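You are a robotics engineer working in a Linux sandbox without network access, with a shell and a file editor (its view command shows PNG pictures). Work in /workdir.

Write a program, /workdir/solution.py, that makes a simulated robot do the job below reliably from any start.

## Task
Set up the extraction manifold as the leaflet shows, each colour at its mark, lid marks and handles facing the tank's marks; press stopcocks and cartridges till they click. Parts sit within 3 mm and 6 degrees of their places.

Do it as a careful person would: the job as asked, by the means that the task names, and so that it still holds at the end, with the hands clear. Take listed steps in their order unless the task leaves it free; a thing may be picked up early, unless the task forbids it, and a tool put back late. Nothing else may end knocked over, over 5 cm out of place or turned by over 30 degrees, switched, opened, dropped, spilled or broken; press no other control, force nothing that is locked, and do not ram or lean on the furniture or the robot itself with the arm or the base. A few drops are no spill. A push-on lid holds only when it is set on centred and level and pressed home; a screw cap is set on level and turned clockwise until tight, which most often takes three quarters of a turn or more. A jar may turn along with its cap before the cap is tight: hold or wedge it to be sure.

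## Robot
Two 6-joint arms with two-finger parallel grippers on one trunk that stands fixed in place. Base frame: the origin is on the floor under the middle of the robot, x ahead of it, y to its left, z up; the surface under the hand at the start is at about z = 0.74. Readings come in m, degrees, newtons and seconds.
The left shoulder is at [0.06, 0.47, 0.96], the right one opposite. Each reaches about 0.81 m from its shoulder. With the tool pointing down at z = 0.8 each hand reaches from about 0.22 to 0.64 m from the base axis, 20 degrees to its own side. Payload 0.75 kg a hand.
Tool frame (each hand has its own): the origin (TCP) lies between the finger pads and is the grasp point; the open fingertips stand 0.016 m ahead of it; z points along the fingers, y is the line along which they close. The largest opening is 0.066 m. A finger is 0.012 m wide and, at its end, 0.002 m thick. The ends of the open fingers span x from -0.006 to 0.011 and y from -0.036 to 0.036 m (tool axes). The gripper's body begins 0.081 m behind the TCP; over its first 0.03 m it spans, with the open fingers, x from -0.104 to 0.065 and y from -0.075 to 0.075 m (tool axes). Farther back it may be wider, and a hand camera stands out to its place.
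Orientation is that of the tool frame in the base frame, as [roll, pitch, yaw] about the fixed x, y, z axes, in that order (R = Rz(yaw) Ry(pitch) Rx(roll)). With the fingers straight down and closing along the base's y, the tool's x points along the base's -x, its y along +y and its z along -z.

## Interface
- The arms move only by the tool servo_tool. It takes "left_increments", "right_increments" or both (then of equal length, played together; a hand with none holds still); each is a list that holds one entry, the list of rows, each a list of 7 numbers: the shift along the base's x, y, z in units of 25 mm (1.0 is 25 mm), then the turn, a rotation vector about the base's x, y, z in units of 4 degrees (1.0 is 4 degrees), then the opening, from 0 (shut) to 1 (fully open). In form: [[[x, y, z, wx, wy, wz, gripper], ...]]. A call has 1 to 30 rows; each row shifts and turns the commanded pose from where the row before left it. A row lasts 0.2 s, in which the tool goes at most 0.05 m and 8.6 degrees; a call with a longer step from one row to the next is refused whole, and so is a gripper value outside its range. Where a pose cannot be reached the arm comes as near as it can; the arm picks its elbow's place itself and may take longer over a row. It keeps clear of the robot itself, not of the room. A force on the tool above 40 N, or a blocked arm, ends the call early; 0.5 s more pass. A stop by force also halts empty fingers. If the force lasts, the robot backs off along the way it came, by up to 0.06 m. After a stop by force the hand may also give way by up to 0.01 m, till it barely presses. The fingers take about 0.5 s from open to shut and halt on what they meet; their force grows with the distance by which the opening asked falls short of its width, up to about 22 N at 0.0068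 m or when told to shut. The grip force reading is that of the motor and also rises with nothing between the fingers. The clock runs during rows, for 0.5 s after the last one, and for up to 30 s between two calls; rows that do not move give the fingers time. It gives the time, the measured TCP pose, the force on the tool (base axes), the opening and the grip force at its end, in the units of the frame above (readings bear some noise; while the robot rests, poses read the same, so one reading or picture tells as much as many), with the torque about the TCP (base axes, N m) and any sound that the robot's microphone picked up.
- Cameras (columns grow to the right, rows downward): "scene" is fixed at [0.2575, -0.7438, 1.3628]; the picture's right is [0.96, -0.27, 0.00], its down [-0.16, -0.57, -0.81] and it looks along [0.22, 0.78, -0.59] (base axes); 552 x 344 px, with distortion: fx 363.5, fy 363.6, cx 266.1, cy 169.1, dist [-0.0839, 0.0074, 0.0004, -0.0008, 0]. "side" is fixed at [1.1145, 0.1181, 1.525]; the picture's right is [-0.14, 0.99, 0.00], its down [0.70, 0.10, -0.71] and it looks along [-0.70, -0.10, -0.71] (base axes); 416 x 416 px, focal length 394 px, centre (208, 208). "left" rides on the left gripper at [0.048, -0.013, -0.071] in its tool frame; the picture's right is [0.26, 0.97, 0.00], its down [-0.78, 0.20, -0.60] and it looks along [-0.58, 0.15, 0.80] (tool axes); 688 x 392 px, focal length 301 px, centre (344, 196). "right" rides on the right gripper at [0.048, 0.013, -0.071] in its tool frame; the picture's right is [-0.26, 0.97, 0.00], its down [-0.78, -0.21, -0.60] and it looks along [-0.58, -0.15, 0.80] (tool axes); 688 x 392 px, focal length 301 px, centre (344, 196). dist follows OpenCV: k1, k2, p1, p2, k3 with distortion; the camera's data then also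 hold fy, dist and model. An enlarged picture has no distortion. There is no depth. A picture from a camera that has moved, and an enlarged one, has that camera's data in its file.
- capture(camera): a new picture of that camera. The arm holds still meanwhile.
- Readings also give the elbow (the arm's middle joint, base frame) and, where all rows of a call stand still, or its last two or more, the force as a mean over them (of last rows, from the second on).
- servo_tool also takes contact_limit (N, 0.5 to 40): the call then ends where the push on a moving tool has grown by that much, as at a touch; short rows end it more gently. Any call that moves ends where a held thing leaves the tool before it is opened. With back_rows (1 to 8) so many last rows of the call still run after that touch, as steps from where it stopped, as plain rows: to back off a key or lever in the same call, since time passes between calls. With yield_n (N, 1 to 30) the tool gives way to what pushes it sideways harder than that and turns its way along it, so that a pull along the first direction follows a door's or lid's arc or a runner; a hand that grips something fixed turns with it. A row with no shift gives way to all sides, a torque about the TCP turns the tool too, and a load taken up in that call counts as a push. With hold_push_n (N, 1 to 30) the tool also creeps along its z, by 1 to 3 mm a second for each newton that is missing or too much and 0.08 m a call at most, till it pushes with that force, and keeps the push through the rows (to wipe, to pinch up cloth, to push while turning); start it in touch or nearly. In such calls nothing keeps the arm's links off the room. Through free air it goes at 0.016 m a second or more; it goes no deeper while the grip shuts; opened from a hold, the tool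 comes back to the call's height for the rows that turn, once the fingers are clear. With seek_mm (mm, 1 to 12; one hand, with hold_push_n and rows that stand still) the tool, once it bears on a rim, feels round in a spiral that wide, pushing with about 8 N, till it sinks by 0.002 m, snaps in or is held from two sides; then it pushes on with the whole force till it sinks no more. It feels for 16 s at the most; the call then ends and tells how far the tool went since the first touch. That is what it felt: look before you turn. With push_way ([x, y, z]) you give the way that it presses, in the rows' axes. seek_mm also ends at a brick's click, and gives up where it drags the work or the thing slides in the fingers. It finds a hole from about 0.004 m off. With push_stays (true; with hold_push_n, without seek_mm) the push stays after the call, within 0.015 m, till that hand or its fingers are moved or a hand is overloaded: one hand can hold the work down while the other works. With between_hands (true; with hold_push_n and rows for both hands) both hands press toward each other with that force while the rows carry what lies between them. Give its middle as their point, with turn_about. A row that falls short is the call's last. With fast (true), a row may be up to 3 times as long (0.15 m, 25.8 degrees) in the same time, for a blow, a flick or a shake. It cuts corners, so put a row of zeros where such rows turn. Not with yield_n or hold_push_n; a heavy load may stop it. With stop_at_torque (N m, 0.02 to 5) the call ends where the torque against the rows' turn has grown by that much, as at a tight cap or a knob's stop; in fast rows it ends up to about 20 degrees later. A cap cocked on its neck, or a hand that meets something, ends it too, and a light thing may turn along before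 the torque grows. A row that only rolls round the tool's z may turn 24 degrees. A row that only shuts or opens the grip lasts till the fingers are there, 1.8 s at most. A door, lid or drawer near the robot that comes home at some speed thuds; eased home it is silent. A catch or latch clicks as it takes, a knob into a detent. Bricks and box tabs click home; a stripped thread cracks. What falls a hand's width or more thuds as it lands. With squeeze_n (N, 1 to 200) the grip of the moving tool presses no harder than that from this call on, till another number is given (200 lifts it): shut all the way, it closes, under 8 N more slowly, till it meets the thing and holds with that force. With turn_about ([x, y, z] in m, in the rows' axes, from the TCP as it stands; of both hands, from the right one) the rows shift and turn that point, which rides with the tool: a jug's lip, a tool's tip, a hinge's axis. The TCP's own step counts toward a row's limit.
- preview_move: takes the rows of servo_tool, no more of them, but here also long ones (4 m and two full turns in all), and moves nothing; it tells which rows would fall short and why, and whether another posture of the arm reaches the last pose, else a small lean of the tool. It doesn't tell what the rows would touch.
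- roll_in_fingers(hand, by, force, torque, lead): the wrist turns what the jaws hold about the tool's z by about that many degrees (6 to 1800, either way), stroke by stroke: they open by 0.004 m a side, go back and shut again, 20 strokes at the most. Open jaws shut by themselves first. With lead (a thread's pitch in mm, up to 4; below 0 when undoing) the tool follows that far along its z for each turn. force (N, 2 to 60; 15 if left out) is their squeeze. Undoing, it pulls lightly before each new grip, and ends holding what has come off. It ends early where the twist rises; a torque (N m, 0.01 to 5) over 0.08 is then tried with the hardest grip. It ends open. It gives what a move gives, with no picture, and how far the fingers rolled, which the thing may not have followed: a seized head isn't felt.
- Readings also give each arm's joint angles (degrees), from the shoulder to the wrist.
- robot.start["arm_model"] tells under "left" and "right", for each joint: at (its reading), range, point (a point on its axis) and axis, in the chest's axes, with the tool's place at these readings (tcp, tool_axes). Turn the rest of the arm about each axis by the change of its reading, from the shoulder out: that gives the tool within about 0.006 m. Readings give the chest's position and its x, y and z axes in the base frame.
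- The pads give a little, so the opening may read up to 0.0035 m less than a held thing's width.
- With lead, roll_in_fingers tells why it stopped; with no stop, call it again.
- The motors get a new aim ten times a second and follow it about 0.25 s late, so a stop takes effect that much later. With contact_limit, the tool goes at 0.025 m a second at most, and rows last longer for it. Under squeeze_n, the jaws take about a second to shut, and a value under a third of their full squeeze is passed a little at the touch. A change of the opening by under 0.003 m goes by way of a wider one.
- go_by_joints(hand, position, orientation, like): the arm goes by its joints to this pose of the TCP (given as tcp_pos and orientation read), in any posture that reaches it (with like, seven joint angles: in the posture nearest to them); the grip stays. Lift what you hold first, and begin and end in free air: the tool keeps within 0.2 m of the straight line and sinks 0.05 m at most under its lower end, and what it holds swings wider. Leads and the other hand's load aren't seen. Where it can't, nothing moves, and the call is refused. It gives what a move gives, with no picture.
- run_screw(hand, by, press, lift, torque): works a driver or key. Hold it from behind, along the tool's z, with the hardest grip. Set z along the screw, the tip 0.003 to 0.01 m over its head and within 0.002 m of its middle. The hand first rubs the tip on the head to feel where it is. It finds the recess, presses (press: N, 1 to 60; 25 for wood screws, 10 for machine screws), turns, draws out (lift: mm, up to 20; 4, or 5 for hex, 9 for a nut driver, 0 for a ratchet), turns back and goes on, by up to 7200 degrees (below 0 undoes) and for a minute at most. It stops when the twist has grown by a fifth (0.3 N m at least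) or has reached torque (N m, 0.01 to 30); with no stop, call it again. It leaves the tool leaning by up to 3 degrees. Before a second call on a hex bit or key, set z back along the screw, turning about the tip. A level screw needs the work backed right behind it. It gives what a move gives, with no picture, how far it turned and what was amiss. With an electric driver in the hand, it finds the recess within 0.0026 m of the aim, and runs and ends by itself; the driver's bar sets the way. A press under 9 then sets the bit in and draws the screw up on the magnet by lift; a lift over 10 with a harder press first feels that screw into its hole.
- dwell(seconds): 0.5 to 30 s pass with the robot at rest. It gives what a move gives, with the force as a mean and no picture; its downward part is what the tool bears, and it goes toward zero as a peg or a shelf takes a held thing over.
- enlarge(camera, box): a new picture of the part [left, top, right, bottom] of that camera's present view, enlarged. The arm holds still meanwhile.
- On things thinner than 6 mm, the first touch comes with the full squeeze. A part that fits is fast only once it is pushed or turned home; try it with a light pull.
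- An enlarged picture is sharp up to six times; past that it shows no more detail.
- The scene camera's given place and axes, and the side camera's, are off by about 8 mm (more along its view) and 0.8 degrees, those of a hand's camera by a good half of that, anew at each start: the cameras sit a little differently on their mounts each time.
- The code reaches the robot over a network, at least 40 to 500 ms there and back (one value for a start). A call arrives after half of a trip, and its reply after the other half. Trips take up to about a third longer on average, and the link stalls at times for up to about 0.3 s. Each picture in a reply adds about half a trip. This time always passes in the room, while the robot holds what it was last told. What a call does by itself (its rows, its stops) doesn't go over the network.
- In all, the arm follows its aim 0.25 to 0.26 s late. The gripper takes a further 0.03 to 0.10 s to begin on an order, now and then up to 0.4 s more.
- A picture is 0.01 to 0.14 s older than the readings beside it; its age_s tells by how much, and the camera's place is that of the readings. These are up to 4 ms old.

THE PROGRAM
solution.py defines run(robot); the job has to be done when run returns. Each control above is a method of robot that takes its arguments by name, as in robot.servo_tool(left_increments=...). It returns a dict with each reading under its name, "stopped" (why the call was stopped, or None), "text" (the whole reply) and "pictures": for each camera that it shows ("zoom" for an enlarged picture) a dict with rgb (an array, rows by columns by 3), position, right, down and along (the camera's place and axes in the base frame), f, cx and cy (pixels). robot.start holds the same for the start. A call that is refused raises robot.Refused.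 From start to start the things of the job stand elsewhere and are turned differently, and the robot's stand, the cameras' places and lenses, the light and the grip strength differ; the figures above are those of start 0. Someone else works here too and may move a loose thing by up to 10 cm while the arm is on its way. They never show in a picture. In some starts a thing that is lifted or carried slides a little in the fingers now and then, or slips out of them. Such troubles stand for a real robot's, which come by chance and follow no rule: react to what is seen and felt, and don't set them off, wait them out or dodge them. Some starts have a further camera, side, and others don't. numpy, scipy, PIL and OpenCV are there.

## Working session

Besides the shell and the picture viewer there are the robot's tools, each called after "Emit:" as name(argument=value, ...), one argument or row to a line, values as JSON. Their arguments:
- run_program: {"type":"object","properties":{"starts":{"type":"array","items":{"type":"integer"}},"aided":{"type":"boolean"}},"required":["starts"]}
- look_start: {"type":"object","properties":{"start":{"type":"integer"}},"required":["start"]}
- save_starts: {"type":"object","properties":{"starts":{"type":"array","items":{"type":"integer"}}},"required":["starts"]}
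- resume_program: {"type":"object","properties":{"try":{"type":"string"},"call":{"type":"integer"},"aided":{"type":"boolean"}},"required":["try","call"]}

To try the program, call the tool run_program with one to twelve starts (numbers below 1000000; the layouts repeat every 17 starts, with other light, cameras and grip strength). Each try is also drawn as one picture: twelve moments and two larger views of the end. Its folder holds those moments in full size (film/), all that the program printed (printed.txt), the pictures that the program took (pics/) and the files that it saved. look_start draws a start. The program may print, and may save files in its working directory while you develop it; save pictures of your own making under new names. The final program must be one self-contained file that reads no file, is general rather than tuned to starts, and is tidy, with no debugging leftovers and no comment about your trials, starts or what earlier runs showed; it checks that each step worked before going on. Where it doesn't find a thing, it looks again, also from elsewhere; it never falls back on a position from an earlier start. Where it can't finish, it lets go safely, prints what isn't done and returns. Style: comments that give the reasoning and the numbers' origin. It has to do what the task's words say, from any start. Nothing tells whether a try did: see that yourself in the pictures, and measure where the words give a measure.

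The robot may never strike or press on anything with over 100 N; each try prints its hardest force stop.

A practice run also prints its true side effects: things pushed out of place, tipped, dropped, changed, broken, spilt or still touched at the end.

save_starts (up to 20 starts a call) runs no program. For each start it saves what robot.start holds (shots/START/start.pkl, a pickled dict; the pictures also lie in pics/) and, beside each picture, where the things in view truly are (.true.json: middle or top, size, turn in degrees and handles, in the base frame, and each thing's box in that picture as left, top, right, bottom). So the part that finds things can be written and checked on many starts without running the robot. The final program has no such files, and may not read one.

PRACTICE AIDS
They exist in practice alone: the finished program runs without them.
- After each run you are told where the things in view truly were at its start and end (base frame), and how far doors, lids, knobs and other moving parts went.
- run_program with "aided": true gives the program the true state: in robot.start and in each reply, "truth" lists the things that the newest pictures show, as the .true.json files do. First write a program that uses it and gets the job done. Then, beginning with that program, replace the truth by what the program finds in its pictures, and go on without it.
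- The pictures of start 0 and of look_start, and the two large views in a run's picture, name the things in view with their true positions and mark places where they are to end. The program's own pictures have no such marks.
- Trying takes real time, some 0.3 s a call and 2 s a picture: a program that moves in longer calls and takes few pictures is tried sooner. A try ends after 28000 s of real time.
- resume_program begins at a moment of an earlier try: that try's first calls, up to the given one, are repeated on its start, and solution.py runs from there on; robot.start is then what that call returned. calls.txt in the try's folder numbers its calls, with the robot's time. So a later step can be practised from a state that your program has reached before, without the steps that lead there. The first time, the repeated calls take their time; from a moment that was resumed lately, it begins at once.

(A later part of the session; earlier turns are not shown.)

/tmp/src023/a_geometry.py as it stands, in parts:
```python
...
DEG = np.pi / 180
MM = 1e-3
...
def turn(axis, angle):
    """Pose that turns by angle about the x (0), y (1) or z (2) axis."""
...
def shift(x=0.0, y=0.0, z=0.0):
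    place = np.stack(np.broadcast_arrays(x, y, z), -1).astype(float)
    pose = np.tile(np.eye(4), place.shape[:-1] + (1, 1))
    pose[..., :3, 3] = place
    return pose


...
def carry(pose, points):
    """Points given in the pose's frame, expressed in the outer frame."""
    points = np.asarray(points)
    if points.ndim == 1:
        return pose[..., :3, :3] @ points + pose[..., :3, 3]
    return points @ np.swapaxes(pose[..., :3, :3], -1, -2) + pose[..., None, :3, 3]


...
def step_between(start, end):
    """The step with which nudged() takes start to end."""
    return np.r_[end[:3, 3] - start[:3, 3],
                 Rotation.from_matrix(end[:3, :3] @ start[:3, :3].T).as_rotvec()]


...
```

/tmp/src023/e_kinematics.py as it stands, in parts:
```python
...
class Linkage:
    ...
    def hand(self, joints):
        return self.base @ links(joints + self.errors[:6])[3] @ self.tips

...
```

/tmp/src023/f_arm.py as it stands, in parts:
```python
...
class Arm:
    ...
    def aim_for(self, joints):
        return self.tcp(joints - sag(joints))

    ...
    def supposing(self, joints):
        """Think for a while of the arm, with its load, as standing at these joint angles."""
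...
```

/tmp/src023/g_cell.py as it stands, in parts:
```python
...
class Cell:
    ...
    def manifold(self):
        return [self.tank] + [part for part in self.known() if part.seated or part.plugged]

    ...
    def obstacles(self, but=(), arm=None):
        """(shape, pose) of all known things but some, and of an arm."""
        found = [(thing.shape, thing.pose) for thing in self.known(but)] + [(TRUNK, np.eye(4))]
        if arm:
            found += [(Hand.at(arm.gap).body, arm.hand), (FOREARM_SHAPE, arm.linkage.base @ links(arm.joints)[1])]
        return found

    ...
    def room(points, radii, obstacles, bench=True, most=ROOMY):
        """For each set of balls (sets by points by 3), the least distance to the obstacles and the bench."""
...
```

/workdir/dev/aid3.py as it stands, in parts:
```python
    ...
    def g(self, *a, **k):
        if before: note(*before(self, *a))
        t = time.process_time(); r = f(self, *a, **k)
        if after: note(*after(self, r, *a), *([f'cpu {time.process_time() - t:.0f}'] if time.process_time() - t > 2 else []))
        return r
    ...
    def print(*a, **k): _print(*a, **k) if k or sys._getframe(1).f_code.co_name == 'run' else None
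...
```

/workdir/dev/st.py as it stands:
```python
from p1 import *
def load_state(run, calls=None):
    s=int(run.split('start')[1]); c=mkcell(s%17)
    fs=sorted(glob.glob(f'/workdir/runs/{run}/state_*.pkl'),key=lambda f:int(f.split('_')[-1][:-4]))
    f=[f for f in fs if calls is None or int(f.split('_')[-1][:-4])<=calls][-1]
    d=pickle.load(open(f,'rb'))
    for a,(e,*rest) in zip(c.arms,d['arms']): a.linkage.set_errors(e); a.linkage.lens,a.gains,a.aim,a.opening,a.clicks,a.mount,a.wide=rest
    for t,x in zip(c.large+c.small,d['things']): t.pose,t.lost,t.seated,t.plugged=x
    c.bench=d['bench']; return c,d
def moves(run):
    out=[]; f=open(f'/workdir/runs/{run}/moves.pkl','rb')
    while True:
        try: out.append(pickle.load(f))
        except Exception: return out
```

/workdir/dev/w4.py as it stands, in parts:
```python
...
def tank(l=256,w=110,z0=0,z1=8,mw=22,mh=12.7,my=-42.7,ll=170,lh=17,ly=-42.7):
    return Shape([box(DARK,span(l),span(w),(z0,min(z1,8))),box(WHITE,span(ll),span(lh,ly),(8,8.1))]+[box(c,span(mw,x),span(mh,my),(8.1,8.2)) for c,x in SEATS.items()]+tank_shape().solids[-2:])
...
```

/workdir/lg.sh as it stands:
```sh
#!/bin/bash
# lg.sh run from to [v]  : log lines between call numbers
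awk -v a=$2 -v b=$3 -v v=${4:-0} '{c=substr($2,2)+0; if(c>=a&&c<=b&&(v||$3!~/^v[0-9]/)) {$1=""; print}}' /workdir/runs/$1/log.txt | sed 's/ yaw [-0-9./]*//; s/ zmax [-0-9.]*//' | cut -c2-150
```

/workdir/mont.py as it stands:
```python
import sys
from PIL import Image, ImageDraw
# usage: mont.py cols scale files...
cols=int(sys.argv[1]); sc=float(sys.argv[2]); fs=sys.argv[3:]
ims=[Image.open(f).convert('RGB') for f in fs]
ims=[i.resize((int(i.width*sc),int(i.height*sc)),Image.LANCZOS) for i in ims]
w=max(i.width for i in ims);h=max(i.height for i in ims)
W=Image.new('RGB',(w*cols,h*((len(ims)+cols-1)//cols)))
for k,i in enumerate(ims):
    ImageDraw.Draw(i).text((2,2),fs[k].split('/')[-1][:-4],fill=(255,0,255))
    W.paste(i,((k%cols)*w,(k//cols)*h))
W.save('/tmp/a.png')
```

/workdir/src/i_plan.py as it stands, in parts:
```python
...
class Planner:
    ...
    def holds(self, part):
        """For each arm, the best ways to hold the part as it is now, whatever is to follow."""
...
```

```bash
cd /workdir; ./lg.sh 023_start13 303 352 | cut -c1-170 | head -20; ls runs/023_start13/pics/*.png | tail -42 | xargs -n1 basename | tr '\n' ' '; cd dev; cat > z3.py <<'E'
from st import *
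c,d=load_state('023_start13',290); a=c.left; print(d['truth']['lid'], d['truth']['tank']['centre'])
for m in moves('023_start13'):
    if 296<=m['call']<=302 and m['side']=='left': print(m['call'],a.linkage.hand(m['q'])[:3,3],len(m['aims']))
c,d=load_state('023_start13'); print(d['truth']['lid'])
E
OPENBLAS_NUM_THREADS=1 python3 z3.py
```

```text
c303 grip left 10.0 9.9 [0.3 -0.4 -1.3]
c336 FOUND lid err [-34. -121.7 9.5] tilt 5.7/180
c336 PLAN lid inf
c336 PLAN slide inf
c336 TROUBLE there is no way to take the lid to its place
c337 grip left 66.0 66.1 [-0.1 -0.2 0.3]
c338 grip right 66.0 66.1 [-0.1 -0. -0.5]
c338 PLAN lid inf
c338 PLAN slide inf
c338 TROUBLE there is no way to take the lid to its place
c339 grip left 66.0 66.1 [0.1 -0.1 0.1]
c340 grip right 66.0 66.1 [-0. 0.5 -0. ]
c340 PLAN lid inf
c340 PLAN slide inf
c340 TROUBLE there is no way to take the lid to its place
c341 grip left 66.0 66.1 [0.1 0. 0.1]
c342 grip right 66.0 66.1 [-0.1 0. -0.1]
c342 PLAN lid inf
c342 PLAN slide inf
c342 TROUBLE there is no way to take the lid to its place
277_zoom.png 278_zoom.png 291_zoom.png 292_zoom.png 294_right.png 297_zoom.png 303_zoom.png 304_right.png 309_zoom.png 310_zoom.png 313_zoom.png 314_zoom.png 320_zoom.png 321_zoom.png 325_right.png 328_zoom.png 336_left.png 337_right.png 344_left.png 345_left.png 346_zoom.png 347_right.png 349_zoom.png 350_left.png 352_zoom.png 353_right.png 355_zoom.png 356_left.png 359_zoom.png 360_right.png 362_zoom.png 363_left.png 365_zoom.png 366_right.png 368_zoom.png 369_left.png 372_zoom.png 373_right.png 377_zoom.png 378_left.png 421_scene.png 422_side.png {'name': 'manifold lid', 'centre': [0.557, 0.35, 0.768], 'size': [0.236, 0.06, 0.041], 'yaw': -90.0, 'tilt': 0, 'foot_top_z': [0.748, 0.789], 'call': 283} [0.43, 0.049, 0.795]
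296 [0.56 0.35 0.84] 9
300 [0.47 0.1  0.91] 35
302 [0.47 0.1  0.91] 3
{'name': 'manifold lid', 'centre': [0.468, 0.19, 0.761], 'size': [0.236, 0.06, 0.041], 'yaw': -180.0, 'tilt': 180, 'foot_top_z': [0.74, 0.781], 'call': 336}
```

```bash
cd /workdir; rm -f /tmp/a.png; P=runs/023_start13/pics; python3 mont.py 3 0.8 $P/344_left.png $P/345_left.png $P/350_left.png $P/356_left.png $P/363_left.png $P/369_left.png $P/378_left.png $P/347_right.png $P/373_right.png
```

```text
(no output)
```

View /tmp/a.png

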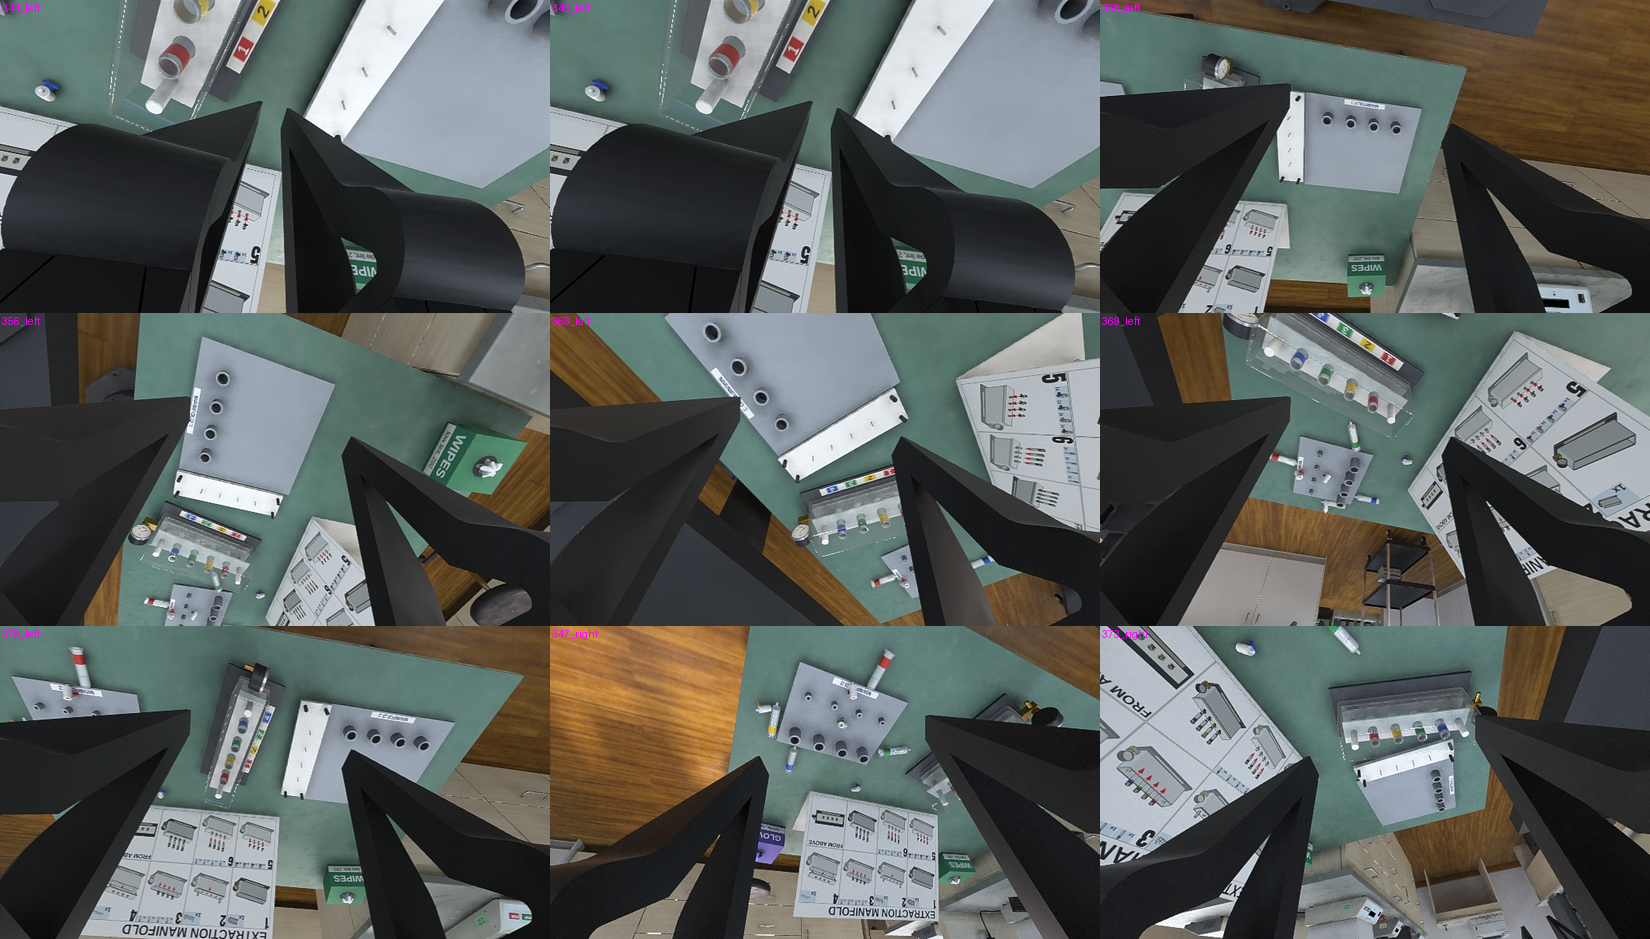

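```bash
cd /workdir; ./lg.sh 023_start6 241 330 1 | grep -E "PLAN|TROUBLE|FOUND|blue tube m" | awk '{k=$2; if($2~/^v/){ if(s[k]++) next}; print}' | cut -c1-130 | head -40
```

```text
c241 PLAN blue tube 1.3L(-2,z72 l30^)
c245 v53 l blue tube m0.68 n18 [1.3 -1.4 1.1 -1.4 -1.5 0. ] err [7.1 -0.8 1. ] tilt 1.2/0
c251 v54 l blue tube m0.00 n0 [0. 0. 0. 0. 0. 0.] err [6.9 -1.1 1.2] tilt 1.4/1
c251 PLAN blue tube 0.3L(-2,z72 l30^)
c257 v55 l blue tube m0.00 n0 [0. 0. 0. 0. 0. 0.] err [4.8 1.1 2. ] tilt 0.5/2
c257 v56 r blue tube m0.00 n0 [-16.5 1.9 -15.2 0. 0. 0. ] err [-11.7 3. -13.1] tilt 0.5/2
c257 TROUBLE the blue tube has slipped in the fingers
c260 v57 l blue tube m0.00 n0 [0. 0. 0. 0. 0. 0.] err [4.9 0.1 1.2] tilt 0.5/2
c261 v58 r blue tube m0.00 n0 [-7. 0.2 -13.1 0. 0. 0. ] err [-2.1 0.3 -11.9] tilt 0.5/2
c271 v59 l blue tube m0.00 n11 [0. 0. 0. 0. 0. 0.] err [37.9 -1.1 33.5] tilt 30.3/91
c296 v60 rests blue tube m0.81 n40 err [8.2 2.1 2.7] tilt 89.0/91
c296 FOUND blue tube err [6.9 0.1 0.7] tilt 89.0/91
c296 PLAN blue tube 2.7L(1,z50 l90)(1,z72 l30) [333.2 22.3 999.4]
c299 v61 l blue tube m0.57 n32 [0.8 2. 1.2 -1.3 -1.8 2.7] err [6.5 0.6 0.3] tilt 91.2/91
c299 PLAN blue tube 1.3R(-0,z72 l45)
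c304 v62 r blue tube m0.77 n27 [-0.1 1.6 2.1 0.4 0.6 0.1] err [-36.8 34.2 0.4] tilt 88.2/91
c311 v63 r blue tube m0.72 n21 [-0.3 -0. 0.5 0. 0. 0.4] err [-36.8 33.5 1. ] tilt 88.1/90
c311 PLAN blue tube 0.1R(-0,z72 l45)
c317 v64 r blue tube m0.64 n20 [0.1 0.2 -0.3 -0.4 0.1 0. ] err [3.9 -0.6 -53.8] tilt 0.2/178
c317 v65 l blue tube m0.72 n21 [4.3 -4.4 0. -0.8 1.1 0. ] err [8.7 -4.9 -53.5] tilt 1.1/178
c322 v66 r blue tube m0.64 n20 [0.3 0.3 -0.3 -0.3 -0.1 -0. ] err [4.5 -0.1 -53.8] tilt 0.2/179
c322 v67 l blue tube m0.73 n22 [1.8 -3.5 -0.4 -0.2 1.2 0. ] err [6.9 -3.9 -53.9] tilt 1.1/179
c330 v68 r blue tube m0.00 n0 [-1.9 -0.5 -7.8 0. 0. 0. ] err [3.2 0. -7.5] tilt 0.0/180
c330 v69 l blue tube m0.00 n30 [0. 0. 0. 0. 0. 0.] err [5.1 0.6 0.2] tilt 0.0/180
c330 PLAN lid 0.5L(1,z26 l10)
```

```bash
cd /workdir; rm -f /tmp/a.png; P=runs/023_start6; python3 mont.py 3 0.85 $P/v053.jpg $P/v054.jpg $P/v055.jpg $P/v056.jpg $P/v060.jpg $P/v062.jpg $P/v063.jpg $P/v064.jpg $P/v065.jpg; cat dev/w2.py
```

```text
# replay of two-camera measurements against the truth
from p1 import *
import re
def events(run):
    out=[]
    for d in sorted(glob.glob(f'/workdir/runs/{run}_start*')):
        vs=[]; part=None; n=0
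        for l in open(d+'/log.txt'):
            w=l.split()
            if len(w)<3: continue
            if w[2]=='INSTALL': part=' '.join(w[3:]); n=0
            if re.fullmatch(r'v\d+',w[2]): vs.append(int(w[2][1:]))
            if w[2]=='grip' and len(w)>5: held=float(w[4])==0
            if w[2]=='vantage': held=True; first=True
            if w[2]=='MEASURE' and 'truly' in l:
                n+=1; g=[np.array(x.split(),float) for x in re.findall(r'\[(.*?)\]',l)]
                out.append(dict(d=d,v=max(vs[-2:]),part=part,held=held,first=first,old=g[0],truly=g[-1],n=n,call=w[1])); first=False
    return out
CELL=mkcell(0)
def setup(e):
    c=CELL; T={t.name:t for t in c.large+c.small}; part=T[e['part']]
    D=[loadv(f"{e['d']}/v{e['v']-k:03d}.pkl") for k in (1,0)]
    things=D[0][0]['fits'][0]['things']
    for t in T.values(): t.pose=things.get(t.name); t.lost=t.pose is None; t.seated=False
    for t in [c.rack,c.lid]+c.small:
        t.seated=bool(t is not part and not t.lost and not t.base.lost and np.linalg.norm((t.base.pose@t.seat-t.pose)[:3,3])<.009)
    views={}
    for k,(d,v) in enumerate(D):
        a=getattr(c,d['side']); a.load=None; a.gap,H=d['hands'][0]; v.pose=d['fits'][0]['pose']
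        a.linkage.base=H@inverse(links(a.joints)[3]@a.linkage.tips); a.linkage.lens=inverse(H)@v.pose
        if k==0 and e['held']: a.load=part; a.in_hand=inverse(H)@part.pose
        v.arm=a; v.joints=a.joints; v.hands=[(Hand.at(a.gap).screen,H),(Hand.at(d['hands'][1][0]).body,d['hands'][1][1])]; views[a]=v
    c.view=lambda a,*x,**k:views[a]
    F=Fitter.__new__(Fitter); F.cell=c; F.arm,F.watcher=views; F.part=part; F.guides=Gauge(c,F.arm,part,None).guides
    S=part.seats[:len(part.seats)//len(part.drops)]; F.seat=S[np.argmin([apart(part.base.pose@s,part.pose)[1] for s in S])]; F.drop=0
    return F,list(views.values())
def replay(e):
    F,V=setup(e); p=F.part
    try: ok=F.measure(15*MM if e['first'] else 6*MM if e['held'] else 8*MM)
    except Trouble: ok=None
    est=(carry(inverse(p.base.pose@p.seat),p.middle)-p.shape.middle)/MM
    return ok,est-e['truly'],F,V
def show(E,sc=.55):
    ims=[]
    for e in E:
        ok,err,F,V=replay(e); c=F.cell
        for v in V:
            im=draw(v,[],sc)
            for t,col in zip([F.part,F.part.base]+[s for s in c.stopcocks if s.seated and F.part.stopcock and s.colour==F.part.colour],[(255,0,255),(255,255,0),(0,128,255)]):
                for u in Outline(c.screen(v,t),t.shape,t.pose).pixels: cv2.circle(im,tuple((((u+.5)*sc-.5)*8).astype(int)),8,col,-1,cv2.LINE_AA,3)
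            ims.append(label(im,f"{e['d'].split('start')[1]} v{e['v']} {ok} {err.round(1)}"))
    grid(ims,4 if sc<.6 else 2)
if __name__=='__main__':
    E=[e for e in events(sys.argv[1]) if e['n']<7]
    if ':' in sys.argv[-1]: show([e for e in events(sys.argv[1]) if f"{e['d'].split('start')[1]}:{e['v']}" in sys.argv[2:]],1 if len(sys.argv)<6 else .55); sys.exit()
    for kind in sys.argv[2:] or ('rack','tube','lid','stopcock','cartridge'):
      for held in (True,False):
        R=[(e,)+replay(e)[:2] for e in E if kind in e['part'] and e['held']==held and not e['first']]
        if not R: continue
        X=np.array([r[2] for r in R]); L=np.hypot(X[:,0],X[:,1])
        print(kind,held,len(R),'unseen',sum(not r[1] for r in R),'mean',X.mean(0),'rms',np.sqrt((X**2).mean(0)),'worst',[f"{R[k][0]['d'].split('start')[1]}:{R[k][0]['v']} {L[k]:.1f}" for k in np.argsort(-L)[:4]],flush=True)
```

View /tmp/a.png

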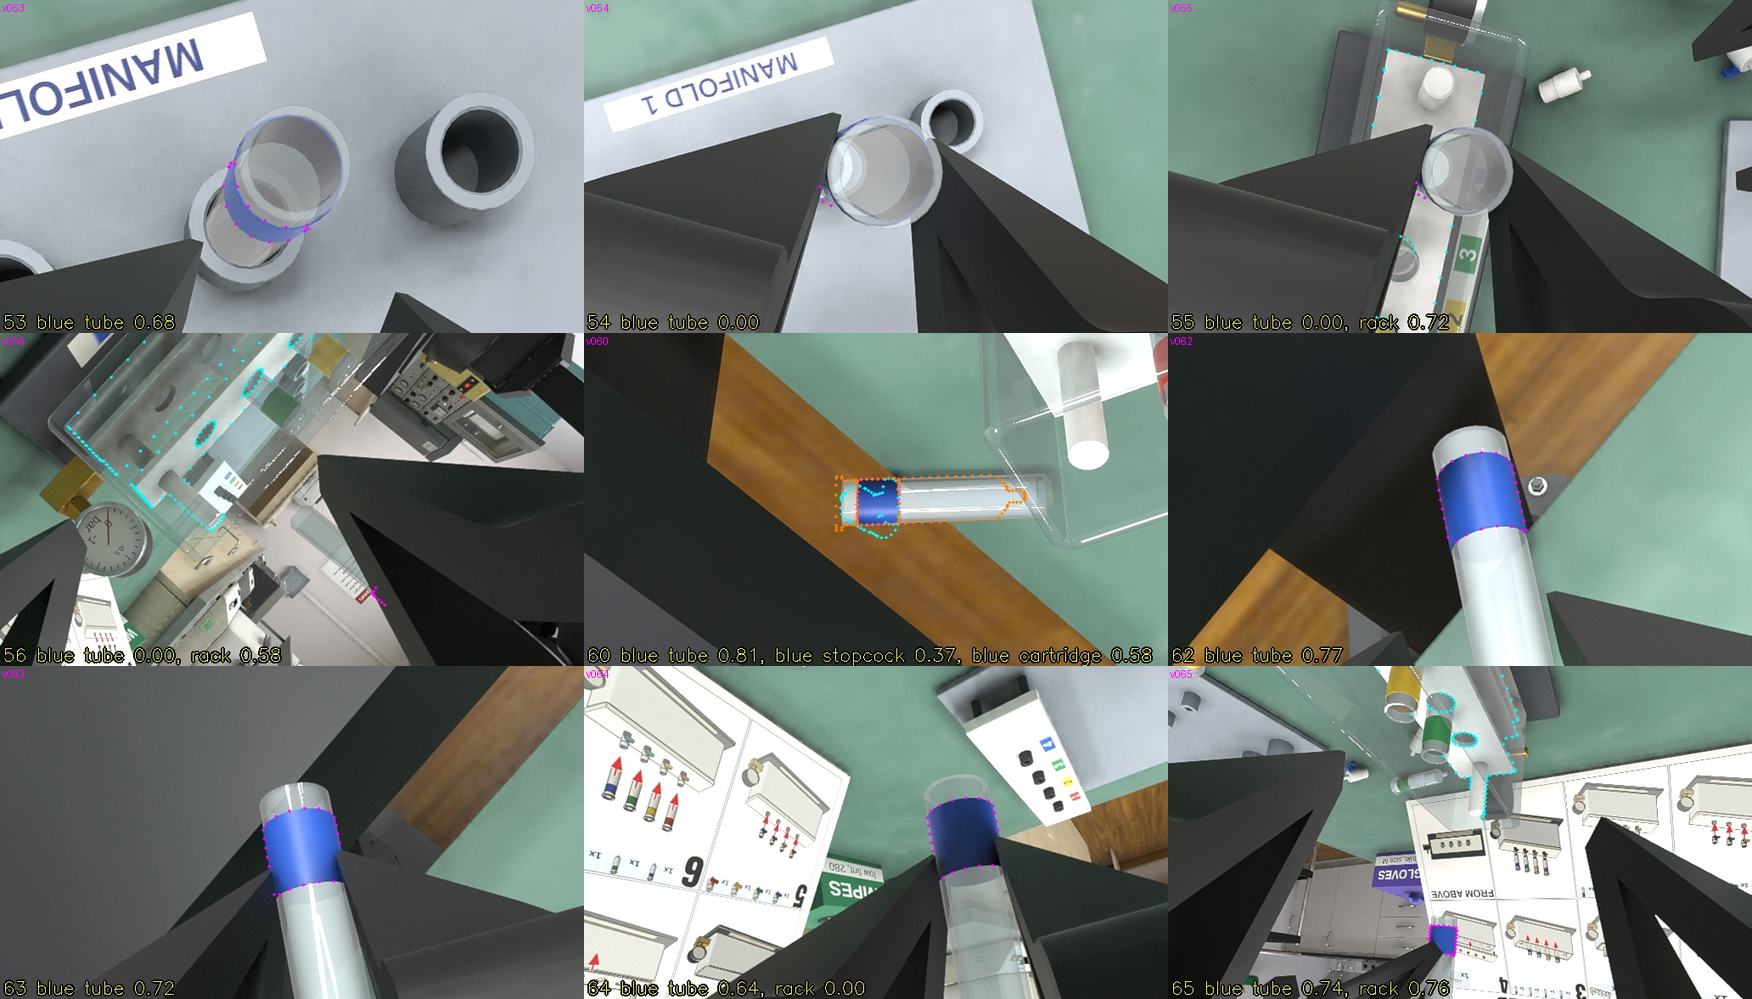

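```bash
cd /workdir; f(){ ./lg.sh $1 $2 $3 1 >/dev/null; awk -v a=$2 -v b=$3 '{c=substr($2,2)+0; if(c>=a&&c<=b) {$1=""; print}}' runs/$1/log.txt | grep -E "PLAN|TROUBLE|FOUND|RECONS|stopcock m" | awk '{k=$2; if($2~/^v/){ if(s[k]++) next}; print}' | cut -c1-150; }; f 023_start2 480 500; echo; f 023_start9 508 560
```

```text
 c480 PLAN red stopcock 2.2R(2,z12 l105^)(2,z23 l30) [374.5 3.4 1007.6]
 c484 RECONSIDERED red stopcock [0. 0. 0. 43.3 -24.2 33.8]
 c484 v119 r red stopcock m0.77 n71 [0.2 0.4 0.6 -3.8 -0.5 0.6] err [4.9 -0.5 1.6] tilt 126.5/124 yaw -74.5/-119.0
 c484 PLAN red stopcock 2.3R(1,z14 l135^)(3,z23 l45^) [450.2 -10.9 1008.2]
 c487 RECONSIDERED red stopcock [0. 0. 0. -43.2 21.4 -35.7]
 c487 v120 r red stopcock m0.85 n65 [0.4 0. -0.5 3.8 0.6 -0.4] err [4.6 -3.1 0.2] tilt 124.2/124 yaw -118.8/-119.0
 c487 PLAN red stopcock 2.2R(2,z12 l105^)(2,z23 l30) [374.5 3.4 1007.6]
 c490 RECONSIDERED red stopcock [0. 0. 0. 43.4 -24. 33.7]
 c490 v121 r red stopcock m0.77 n72 [-0.5 -0.6 0.2 -2.6 -1.4 1.4] err [4.8 -1.1 1.4] tilt 126.7/124 yaw -72.5/-119.0
 c490 PLAN red stopcock 2.3R(1,z14 l135^)(3,z23 l45^) [450.2 -10.9 1008.2]
 c493 RECONSIDERED red stopcock [0. 0. 0. -43.1 21.3 -35.8]
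 c493 v122 r red stopcock m0.88 n64 [0.4 0.1 0.1 2.3 0.9 -1.5] err [4.7 -3.6 0.4] tilt 124.8/124 yaw -118.9/-119.0
 c493 PLAN red stopcock 2.2R(2,z12 l105^)(2,z23 l30) [374.5 3.4 1007.6]
 c496 RECONSIDERED red stopcock [0. 0. 0. 43.1 -23.9 34.2]
 c496 v123 r red stopcock m0.79 n72 [-0.4 0.3 -0.3 -2.7 -1.2 2. ] err [4.8 -0.8 1. ] tilt 127.1/124 yaw -71.8/-119.0
 c496 PLAN red stopcock 2.3R(1,z14 l135^)(3,z23 l45^) [450.2 -10.9 1008.2]
 c499 RECONSIDERED red stopcock [0. 0. 0. -43.1 20.7 -36.2]
 c499 v124 r red stopcock m0.86 n66 [0.2 -0.4 0.1 2.8 1.2 -1.9] err [4.5 -3.7 0.1] tilt 124.7/124 yaw -118.9/-119.0
 c499 PLAN red stopcock 2.2R(2,z12 l105^)(2,z23 l30) [374.5 3.4 1007.6]

 c508 v114 l yellow stopcock m0.72 n80 [-2.6 -0. -0.8 0. 11.4 -0.2] err [2.6 -4.2 -1.5] tilt 11.4/0 yaw -85.5/-84.0
 c508 v115 r yellow stopcock m0.81 n63 [-0. 0.3 0.7 0.2 -0.2 0.5] err [2.2 -3.9 -0.4] tilt 0.2/0 yaw -84.8/-84.0
 c508 PLAN green stopcock 2.4R(-1,z13 l120)(3,z23 l45^) [353. -11.9 1014.5]
 c512 v116 r green stopcock m0.83 n67 [-0.8 0.8 -0.8 0.2 -0.5 0.7] err [0.7 -3.9 -0.7] tilt 123.8/124 yaw 179.2/180.0
 c518 v117 r green stopcock m0.74 n42 [-0.5 -1.1 1.1 -0.6 -1.8 -0.8] err [1.5 -4.1 -1.2] tilt 124.2/125 yaw 178.2/179.0
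 c518 PLAN green stopcock 2.5R(-1,z14 l121)(3,z23 l45^) [353. -11.9 1014.5]
 c521 v118 l green stopcock m0.74 n66 [2. -0.2 1.4 -3.4 0.6 0.3] err [3.9 -1.4 0.4] tilt 108.3/106 yaw -173.9/-177.0
 c532 RECONSIDERED green stopcock [0. 0. 0. 43.4 135.5 -47.5]
 c532 v119 l green stopcock m0.60 n51 [-2.2 -2.9 1.6 -0.6 3.1 -4.8] err [-3.8 -1. 2.4] tilt 110.0/106 yaw 45.1/-177.0
 c532 PLAN green stopcock 3.8L(0,z28 l44^)(0,z13 l120) [445.2 -12.5 1002.4]
 c535 RECONSIDERED green stopcock [0. 0. 0. 42.8 -140.9 -28.5]
 c535 v120 r green stopcock m0.85 n53 [-1.9 2. -0.3 5.5 -1.5 -2.4] err [2.6 -3.4 1. ] tilt 74.2/75 yaw -163.4/-163.0
 c536 RECONSIDERED green stopcock [0. 0. 0. -45.3 167. 49.7]
 c536 v121 l green stopcock m0.67 n47 [1.9 0.1 -0.9 -0.4 -1.8 1.1] err [4.8 -4.9 6.4] tilt 74.8/75 yaw 17.7/-163.0
 c536 PLAN green stopcock 3.9L(-1,z26 l44^)(0,z14 l135^) [454.3 -3.8 1006.4]
 c539 RECONSIDERED green stopcock [0. 0. 0. -159.8 82.3 10. ]
 c539 v122 r green stopcock m0.81 n57 [-1.1 -1.4 0.2 -0.4 1.8 -0.4] err [2.3 -4.6 0.1] tilt 85.4/85 yaw -126.1/-126.0
 c540 RECONSIDERED green stopcock [0. 0. 0. 132.3 -69.6 -11.7]
 c540 v123 l green stopcock m0.69 n47 [-0.1 -0.9 0. -2.7 -0.8 -4.6] err [1.4 -9. 5.1] tilt 87.5/85 yaw 56.1/-126.0
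 c540 PLAN green stopcock 4.0L(-1,z26 l42^)(2,z12 l105^) [360.4 -8.2 996.2]
 c544 RECONSIDERED green stopcock [0. 0. 0. -2.9 47.9 142.1]
 c544 v124 r green stopcock m0.81 n66 [-1.7 -1.9 1.2 -3.3 2.7 -3.1] err [2.7 -3.9 -0.3] tilt 22.1/23 yaw -29.5/-28.0
 c545 RECONSIDERED green stopcock [0. 0. 0. 8.2 67.4 166.7]
 c545 v125 l green stopcock m0.65 n47 [-0.3 0.8 0.2 -0.3 1.6 2.6] err [6.5 3.2 -2.3] tilt 22.7/23 yaw 153.3/-28.0
 c545 PLAN green stopcock 4.0L(-1,z25 l44^)(0,z13 l120) [443.5 -14.3 1006.3]
 c550 RECONSIDERED green stopcock [0. 0. 0. -30.2 176.9 -13.4]
 c550 v126 r green stopcock m0.78 n64 [-2.1 -1.6 1.2 1.4 -1.9 -0.9] err [2.1 -3.5 1.3] tilt 93.2/94 yaw -170.3/-170.0
 c551 RECONSIDERED green stopcock [0. 0. 0. 22.5 -148.1 8.4]
 c551 v127 l green stopcock m0.66 n48 [1.3 -0.4 0.9 -6.2 -0.7 -0.4] err [2.6 -3.4 7.8] tilt 99.5/94 yaw 6.3/-170.0
 c551 PLAN green stopcock 4.0L(-0,z27 l44^)(-1,z14 l150) [358.4 -14.7 1006.8]
 c554 RECONSIDERED green stopcock [0. 0. 0. 19. 147.8 -17.2]
 c554 v128 r green stopcock m0.79 n55 [0.3 1.4 -0.3 5. -0.9 1.7] err [2.9 -3.1 1.2] tilt 91.5/91 yaw 175.4/176.0
 c555 RECONSIDERED green stopcock [0. 0. 0. -14.6 -149.2 4.2]
 c555 v129 l green stopcock m0.61 n45 [1. 0.1 -0.8 -1.6 3.5 0.2] err [1.6 -2.3 6.7] tilt 93.5/91 yaw -5.1/176.0
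 c555 PLAN green stopcock 4.0L(-1,z25 l44^)(0,z14 l135^) [454.3 -3.8 1006.4]
 c560 RECONSIDERED green stopcock [0. 0. 0. -132.7 69.6 6.6]
 c560 v130 r green stopcock m0.79 n62 [-0.4 0. -0.5 2.7 -0.2 1.2] err [2.1 -4.4 -0.2] tilt 86.5/86 yaw 94.8/95.0
```

```bash
cd /workdir; rm -f /tmp/a.png; P=runs/023_start2; Q=runs/023_start9; python3 mont.py 3 0.8 $P/v119.jpg $P/v120.jpg $Q/v118.jpg $Q/v119.jpg $Q/v121.jpg $Q/v125.jpg
```

```text
(no output)
```

View /tmp/a.png

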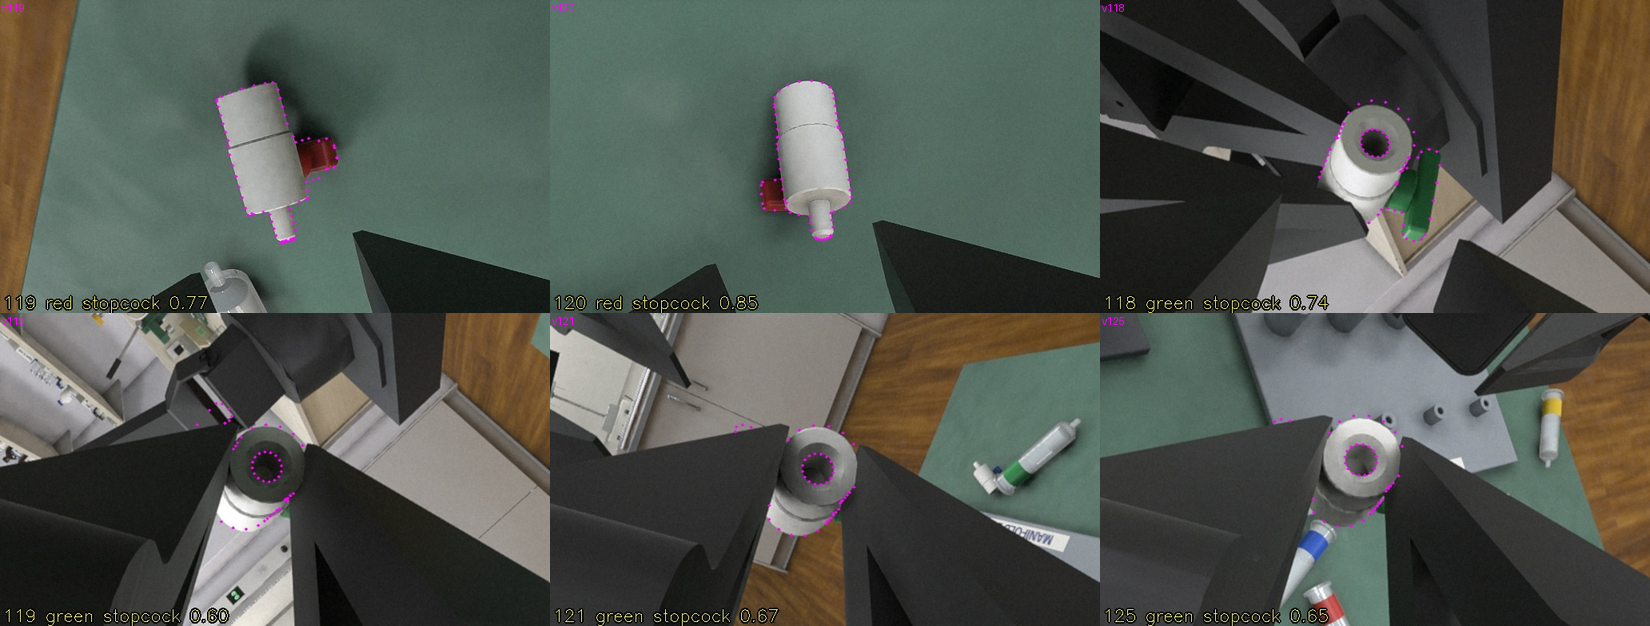

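```bash
cd /workdir; ./lg.sh 023_start2 646 700 | grep -v "grip\|settle" | head -20; cd dev; cat > z3.py <<'E'
from st import *
c,d=load_state('023_start2',650); print([(n,d['truth'][n]['centre'],d['truth'][n]['yaw'],d['truth'][n].get('tilt')) for n in ('tank','blue stopcock')])
for m in moves('023_start2'):
    if 655<=m['call']<=690:
        a=getattr(c,m['side']); print(m['call'],m['side'][0],a.linkage.hand(m['q'])[:3,3]/MM,'lag',step_between(a.aim_for(m['q']),m['aims'][-1])/U,'F',m['w'][:3],round(m['gap']/MM))
E
OPENBLAS_NUM_THREADS=1 python3 z3.py | sed 's/\.[0-9][0-9]\? / /g; s/  */ /g' | head -32; cd ..; rm -f /tmp/a.png; python3 mont.py 2 1.3 $(ls runs/023_start2/pics/*_scene.png | tail -1) $(ls runs/023_start2/v*.jpg | tail -22 | head -1)
```

```text
c646 MEASURE True off [0.1 0.1 0.4] ang [0.2 -0.2 2.2] truly [-0.6 -1. 0.6] tilt 0
c646 RESULT green stopcock True truly [-0.6 -1. 0.6] tilt 0 cpu 12
c646 INSTALL blue stopcock
c646 PLAN blue stopcock inf
c646 PLAN slide 1.9R(-1,z99 l20) [-38. 0. 0. -0.1 0. -18. ] cpu 5
c654 TROUBLE the right hand is blocked
c657 PLAN blue stopcock inf
c657 PLAN slide 1.9R(-1,z99 l20) [-38. 0. 0. -0.1 0. -18. ] cpu 4
c676 SLID miss [7.2 -6.6 0.8 -0. 0. 0.2]
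c676 PLAN blue stopcock inf
c676 PLAN slide 1.6R(-1,z99 l10) [-38. 0. 0. -0.1 0. -18. ] cpu 4
c695 SLID miss [6.2 -6.5 1. -0.1 0. -0.4]
c695 PLAN blue stopcock inf
c695 PLAN slide 1.6R(-1,z99 l10) [-38. 0. 0. -0.1 0. -18. ] cpu 3
[('tank', [0.51, -0.06, 0.795], -94.0, 0), ('blue stopcock', [0.603, -0.041, 0.75], -159.0, 124)]
655 l [ 309 377 1102.55] lag [-0 -0 -0 -0 0 0.03] F [-1 0 -1. ] 33
656 r [514 -46 835.15] lag [ 0 -0 0 0 0 0.09] F [-1 -2 -1.5] 66
657 r [514 -49 878.02] lag [ 0 -0 1 0 -0 0.17] F [ 0. 0. -1.2] 66
659 r [516 -60 880.98] lag [-1 -0 0 -0 0 -0.04] F [ 1 1 -0.7] 66
661 r [515 -55 870.75] lag [-0 -0 -2 -0 0 0.06] F [6 4 1.1] 66
662 r [513 -57 868.79] lag [ 1 1 -0 0 -0 -0.17] F [-7. -5 -1.2] 66
663 r [515 -55 869.02] lag [-0 -0 -1 -0 0 -0.02] F [ 0 -1 0.3] 66
664 r [515 -46 841.76] lag [ 0 0 -2 -0 0 0 ] F [-8 -5 -0.4] 66
665 r [515 -46 839.39] lag [ 0 0 0 0 -0 -0.26] F [-8 -6 -1.8] 66
666 r [516 -45 840.02] lag [-1 0 -0 -0 0 0.05] F [-8 -6 0.7] 60
667 r [486 -50 839.76] lag [-9 6 -0 -0 1 -0.29] F [ 2 -1 -0.5] 60
668 r [484 -50 839.64] lag [-14 10 -0 0 1 0.78] F [ 7. -0 0.6] 60
669 r [484 -50 839.81] lag [-20 14 -1 -0 1 1.18] F [ 3 -3 0.3] 60
670 r [483 -50 839.95] lag [-24 18 -1 0 1 1.74] F [ 3 -4 0.5] 60
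671 r [483 -50 840.03] lag [-28 22 -2 0 1 2.35] F [ 4 -7 1.4] 60
672 r [483 -50 839.96] lag [-33 27 -3 0 1 2.87] F [ 1 -10. 0. ] 60
673 r [483 -50 839.86] lag [-0 -0 0 -0. -0. 0 ] F [-6 -4 0.6] 60
674 r [484 -49 840.42] lag [-1 -1 -0 -0 0 0.11] F [-0 -0 1.9] 66
675 r [486 -49 880.34] lag [-1 -0 5 0 0 0.29] F [ 7 6 -0.5] 66
678 r [478 -59 888.69] lag [ 2 0 -4 -0 -0 -0.18] F [-8 -6 -2.1] 66
680 r [482 -57 866 ] lag [-0 0 3 0 -0 -0.11] F [-3 -3 -2.2] 66
681 r [483 -55 867.11] lag [-1 -0 2 -0 0 0.03] F [6 7 0.8] 66
682 r [482 -57 868.69] lag [ 0 0 1 0 -0 -0.11] F [-2 -0 -1.4] 66
683 r [484 -51 842.01] lag [ 0 -0 -1 -0 0 -0.15] F [-2 -2 0. ] 66
684 r [484 -52. 841.51] lag [-0 0 -1. 0 0 -0.15] F [-1 -1 0.6] 66
685 r [484 -51 841.51] lag [ 0 -0 -0 0 0 -0.25] F [-4 -2 0. ] 60
686 r [484. -51 841.18] lag [-7 6 -1 0 0 -0.02] F [6 1 3. ] 60
687 r [484 -51 841.07] lag [-12 10 -2 0 0 0.34] F [9 2 5. ] 60
688 r [484 -51 840.93] lag [-17 15 -3 0 0 0.79] F [ 2 -4 2.8] 60
689 r [483 -51 840.89] lag [-22 19 -4 0 1 1.27] F [ 0 -7 0.2] 60
690 r [483 -50 840.86] lag [-27 23 -5 0 1 1.73] F [ 6 -5. 2.5] 60
```

View /tmp/a.png

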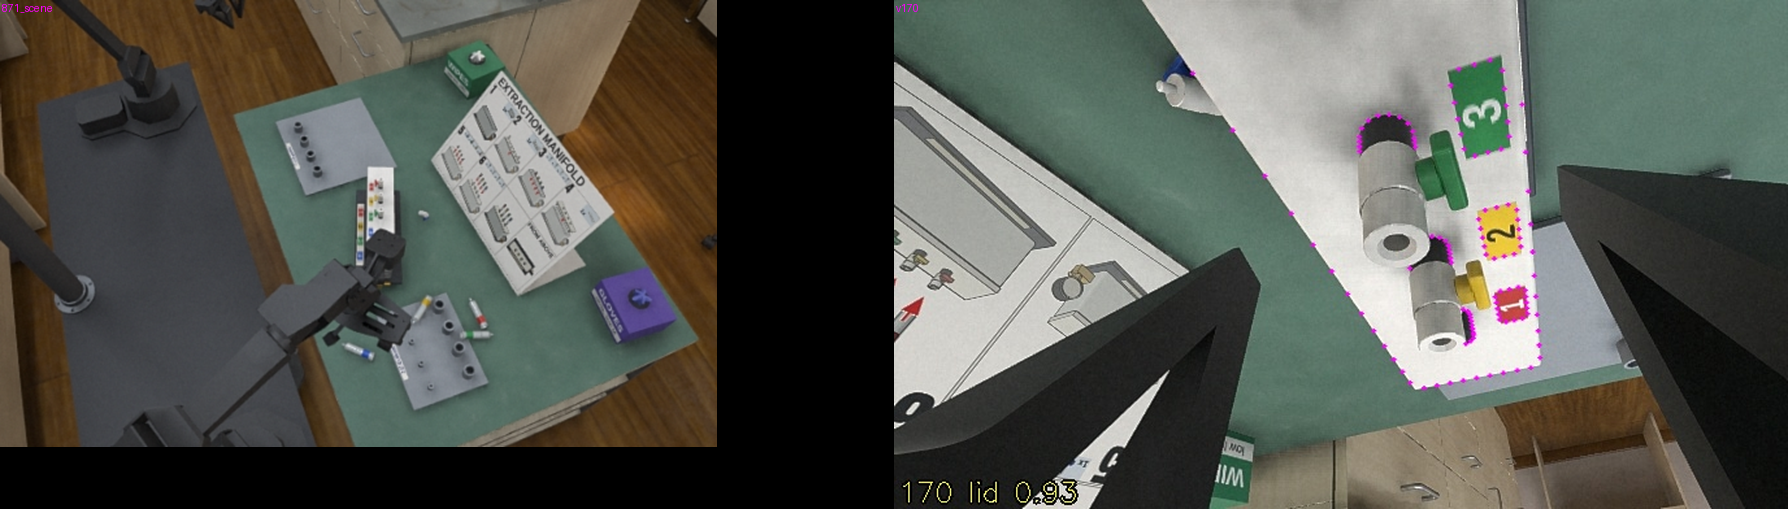

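```bash
cd /workdir/dev; cat > z3.py <<'E'
from st import *
c,d=load_state('023_start2',650); P=Planner(c); part=c.stopcocks[3]; o=c.tank.pose; others=c.obstacles(c.manifold())
for far in (30,42):
  for spin in (-25,-18,-9,0,12,25):
    row=[]
    for w in range(60,301,20):
        site=shift(*far*MM*turn(2,w*DEG)[:3,0])@o@turn(2,spin*DEG)
        if c.room(carry(site,c.tank.shape.skin),0,others,bench=False)<5*MM: row.append('  # '); continue
        with c.supposing(c.tank,site): row.append('%4.1f'%min((g.costs[0] for g in P.holds(part).values()),default=np.inf))
    print(far,'%3d'%spin,' '.join(row))
E
OPENBLAS_NUM_THREADS=1 python3 z3.py
```

```text
30 -25   #    #    #    #    #   1.0  1.2  inf  inf  inf   #    #    # 
30 -18   #    #    #    #    #   2.3  inf  inf  inf  inf  inf   #    # 
30  -9   #    #    #    #   inf  inf  inf  inf  inf  inf  inf  inf   # 
30   0   #    #    #    #   inf  inf  inf  inf  inf  inf  inf  inf  inf
30  12   #    #    #    #   inf  inf  inf  inf  inf  inf  inf  inf  inf
30  25   #    #    #    #    #   inf  inf  inf  inf  inf  inf  inf  inf
42 -25   #    #    #    #    #   0.8  1.0  1.0  inf  inf   #    #    # 
42 -18   #    #    #    #    #   1.0  1.0  1.8  inf  inf  inf   #    # 
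42  -9   #    #    #    #    #   1.2  1.3  3.1  inf  inf  inf  inf   # 
42   0   #    #    #    #    #   inf  2.9  inf  inf  inf  inf  inf   # 
42  12   #    #    #    #    #   inf  inf  inf  inf  inf  inf  inf  inf
42  25   #    #    #    #    #   inf  inf  inf  inf  inf  inf  inf  inf
```

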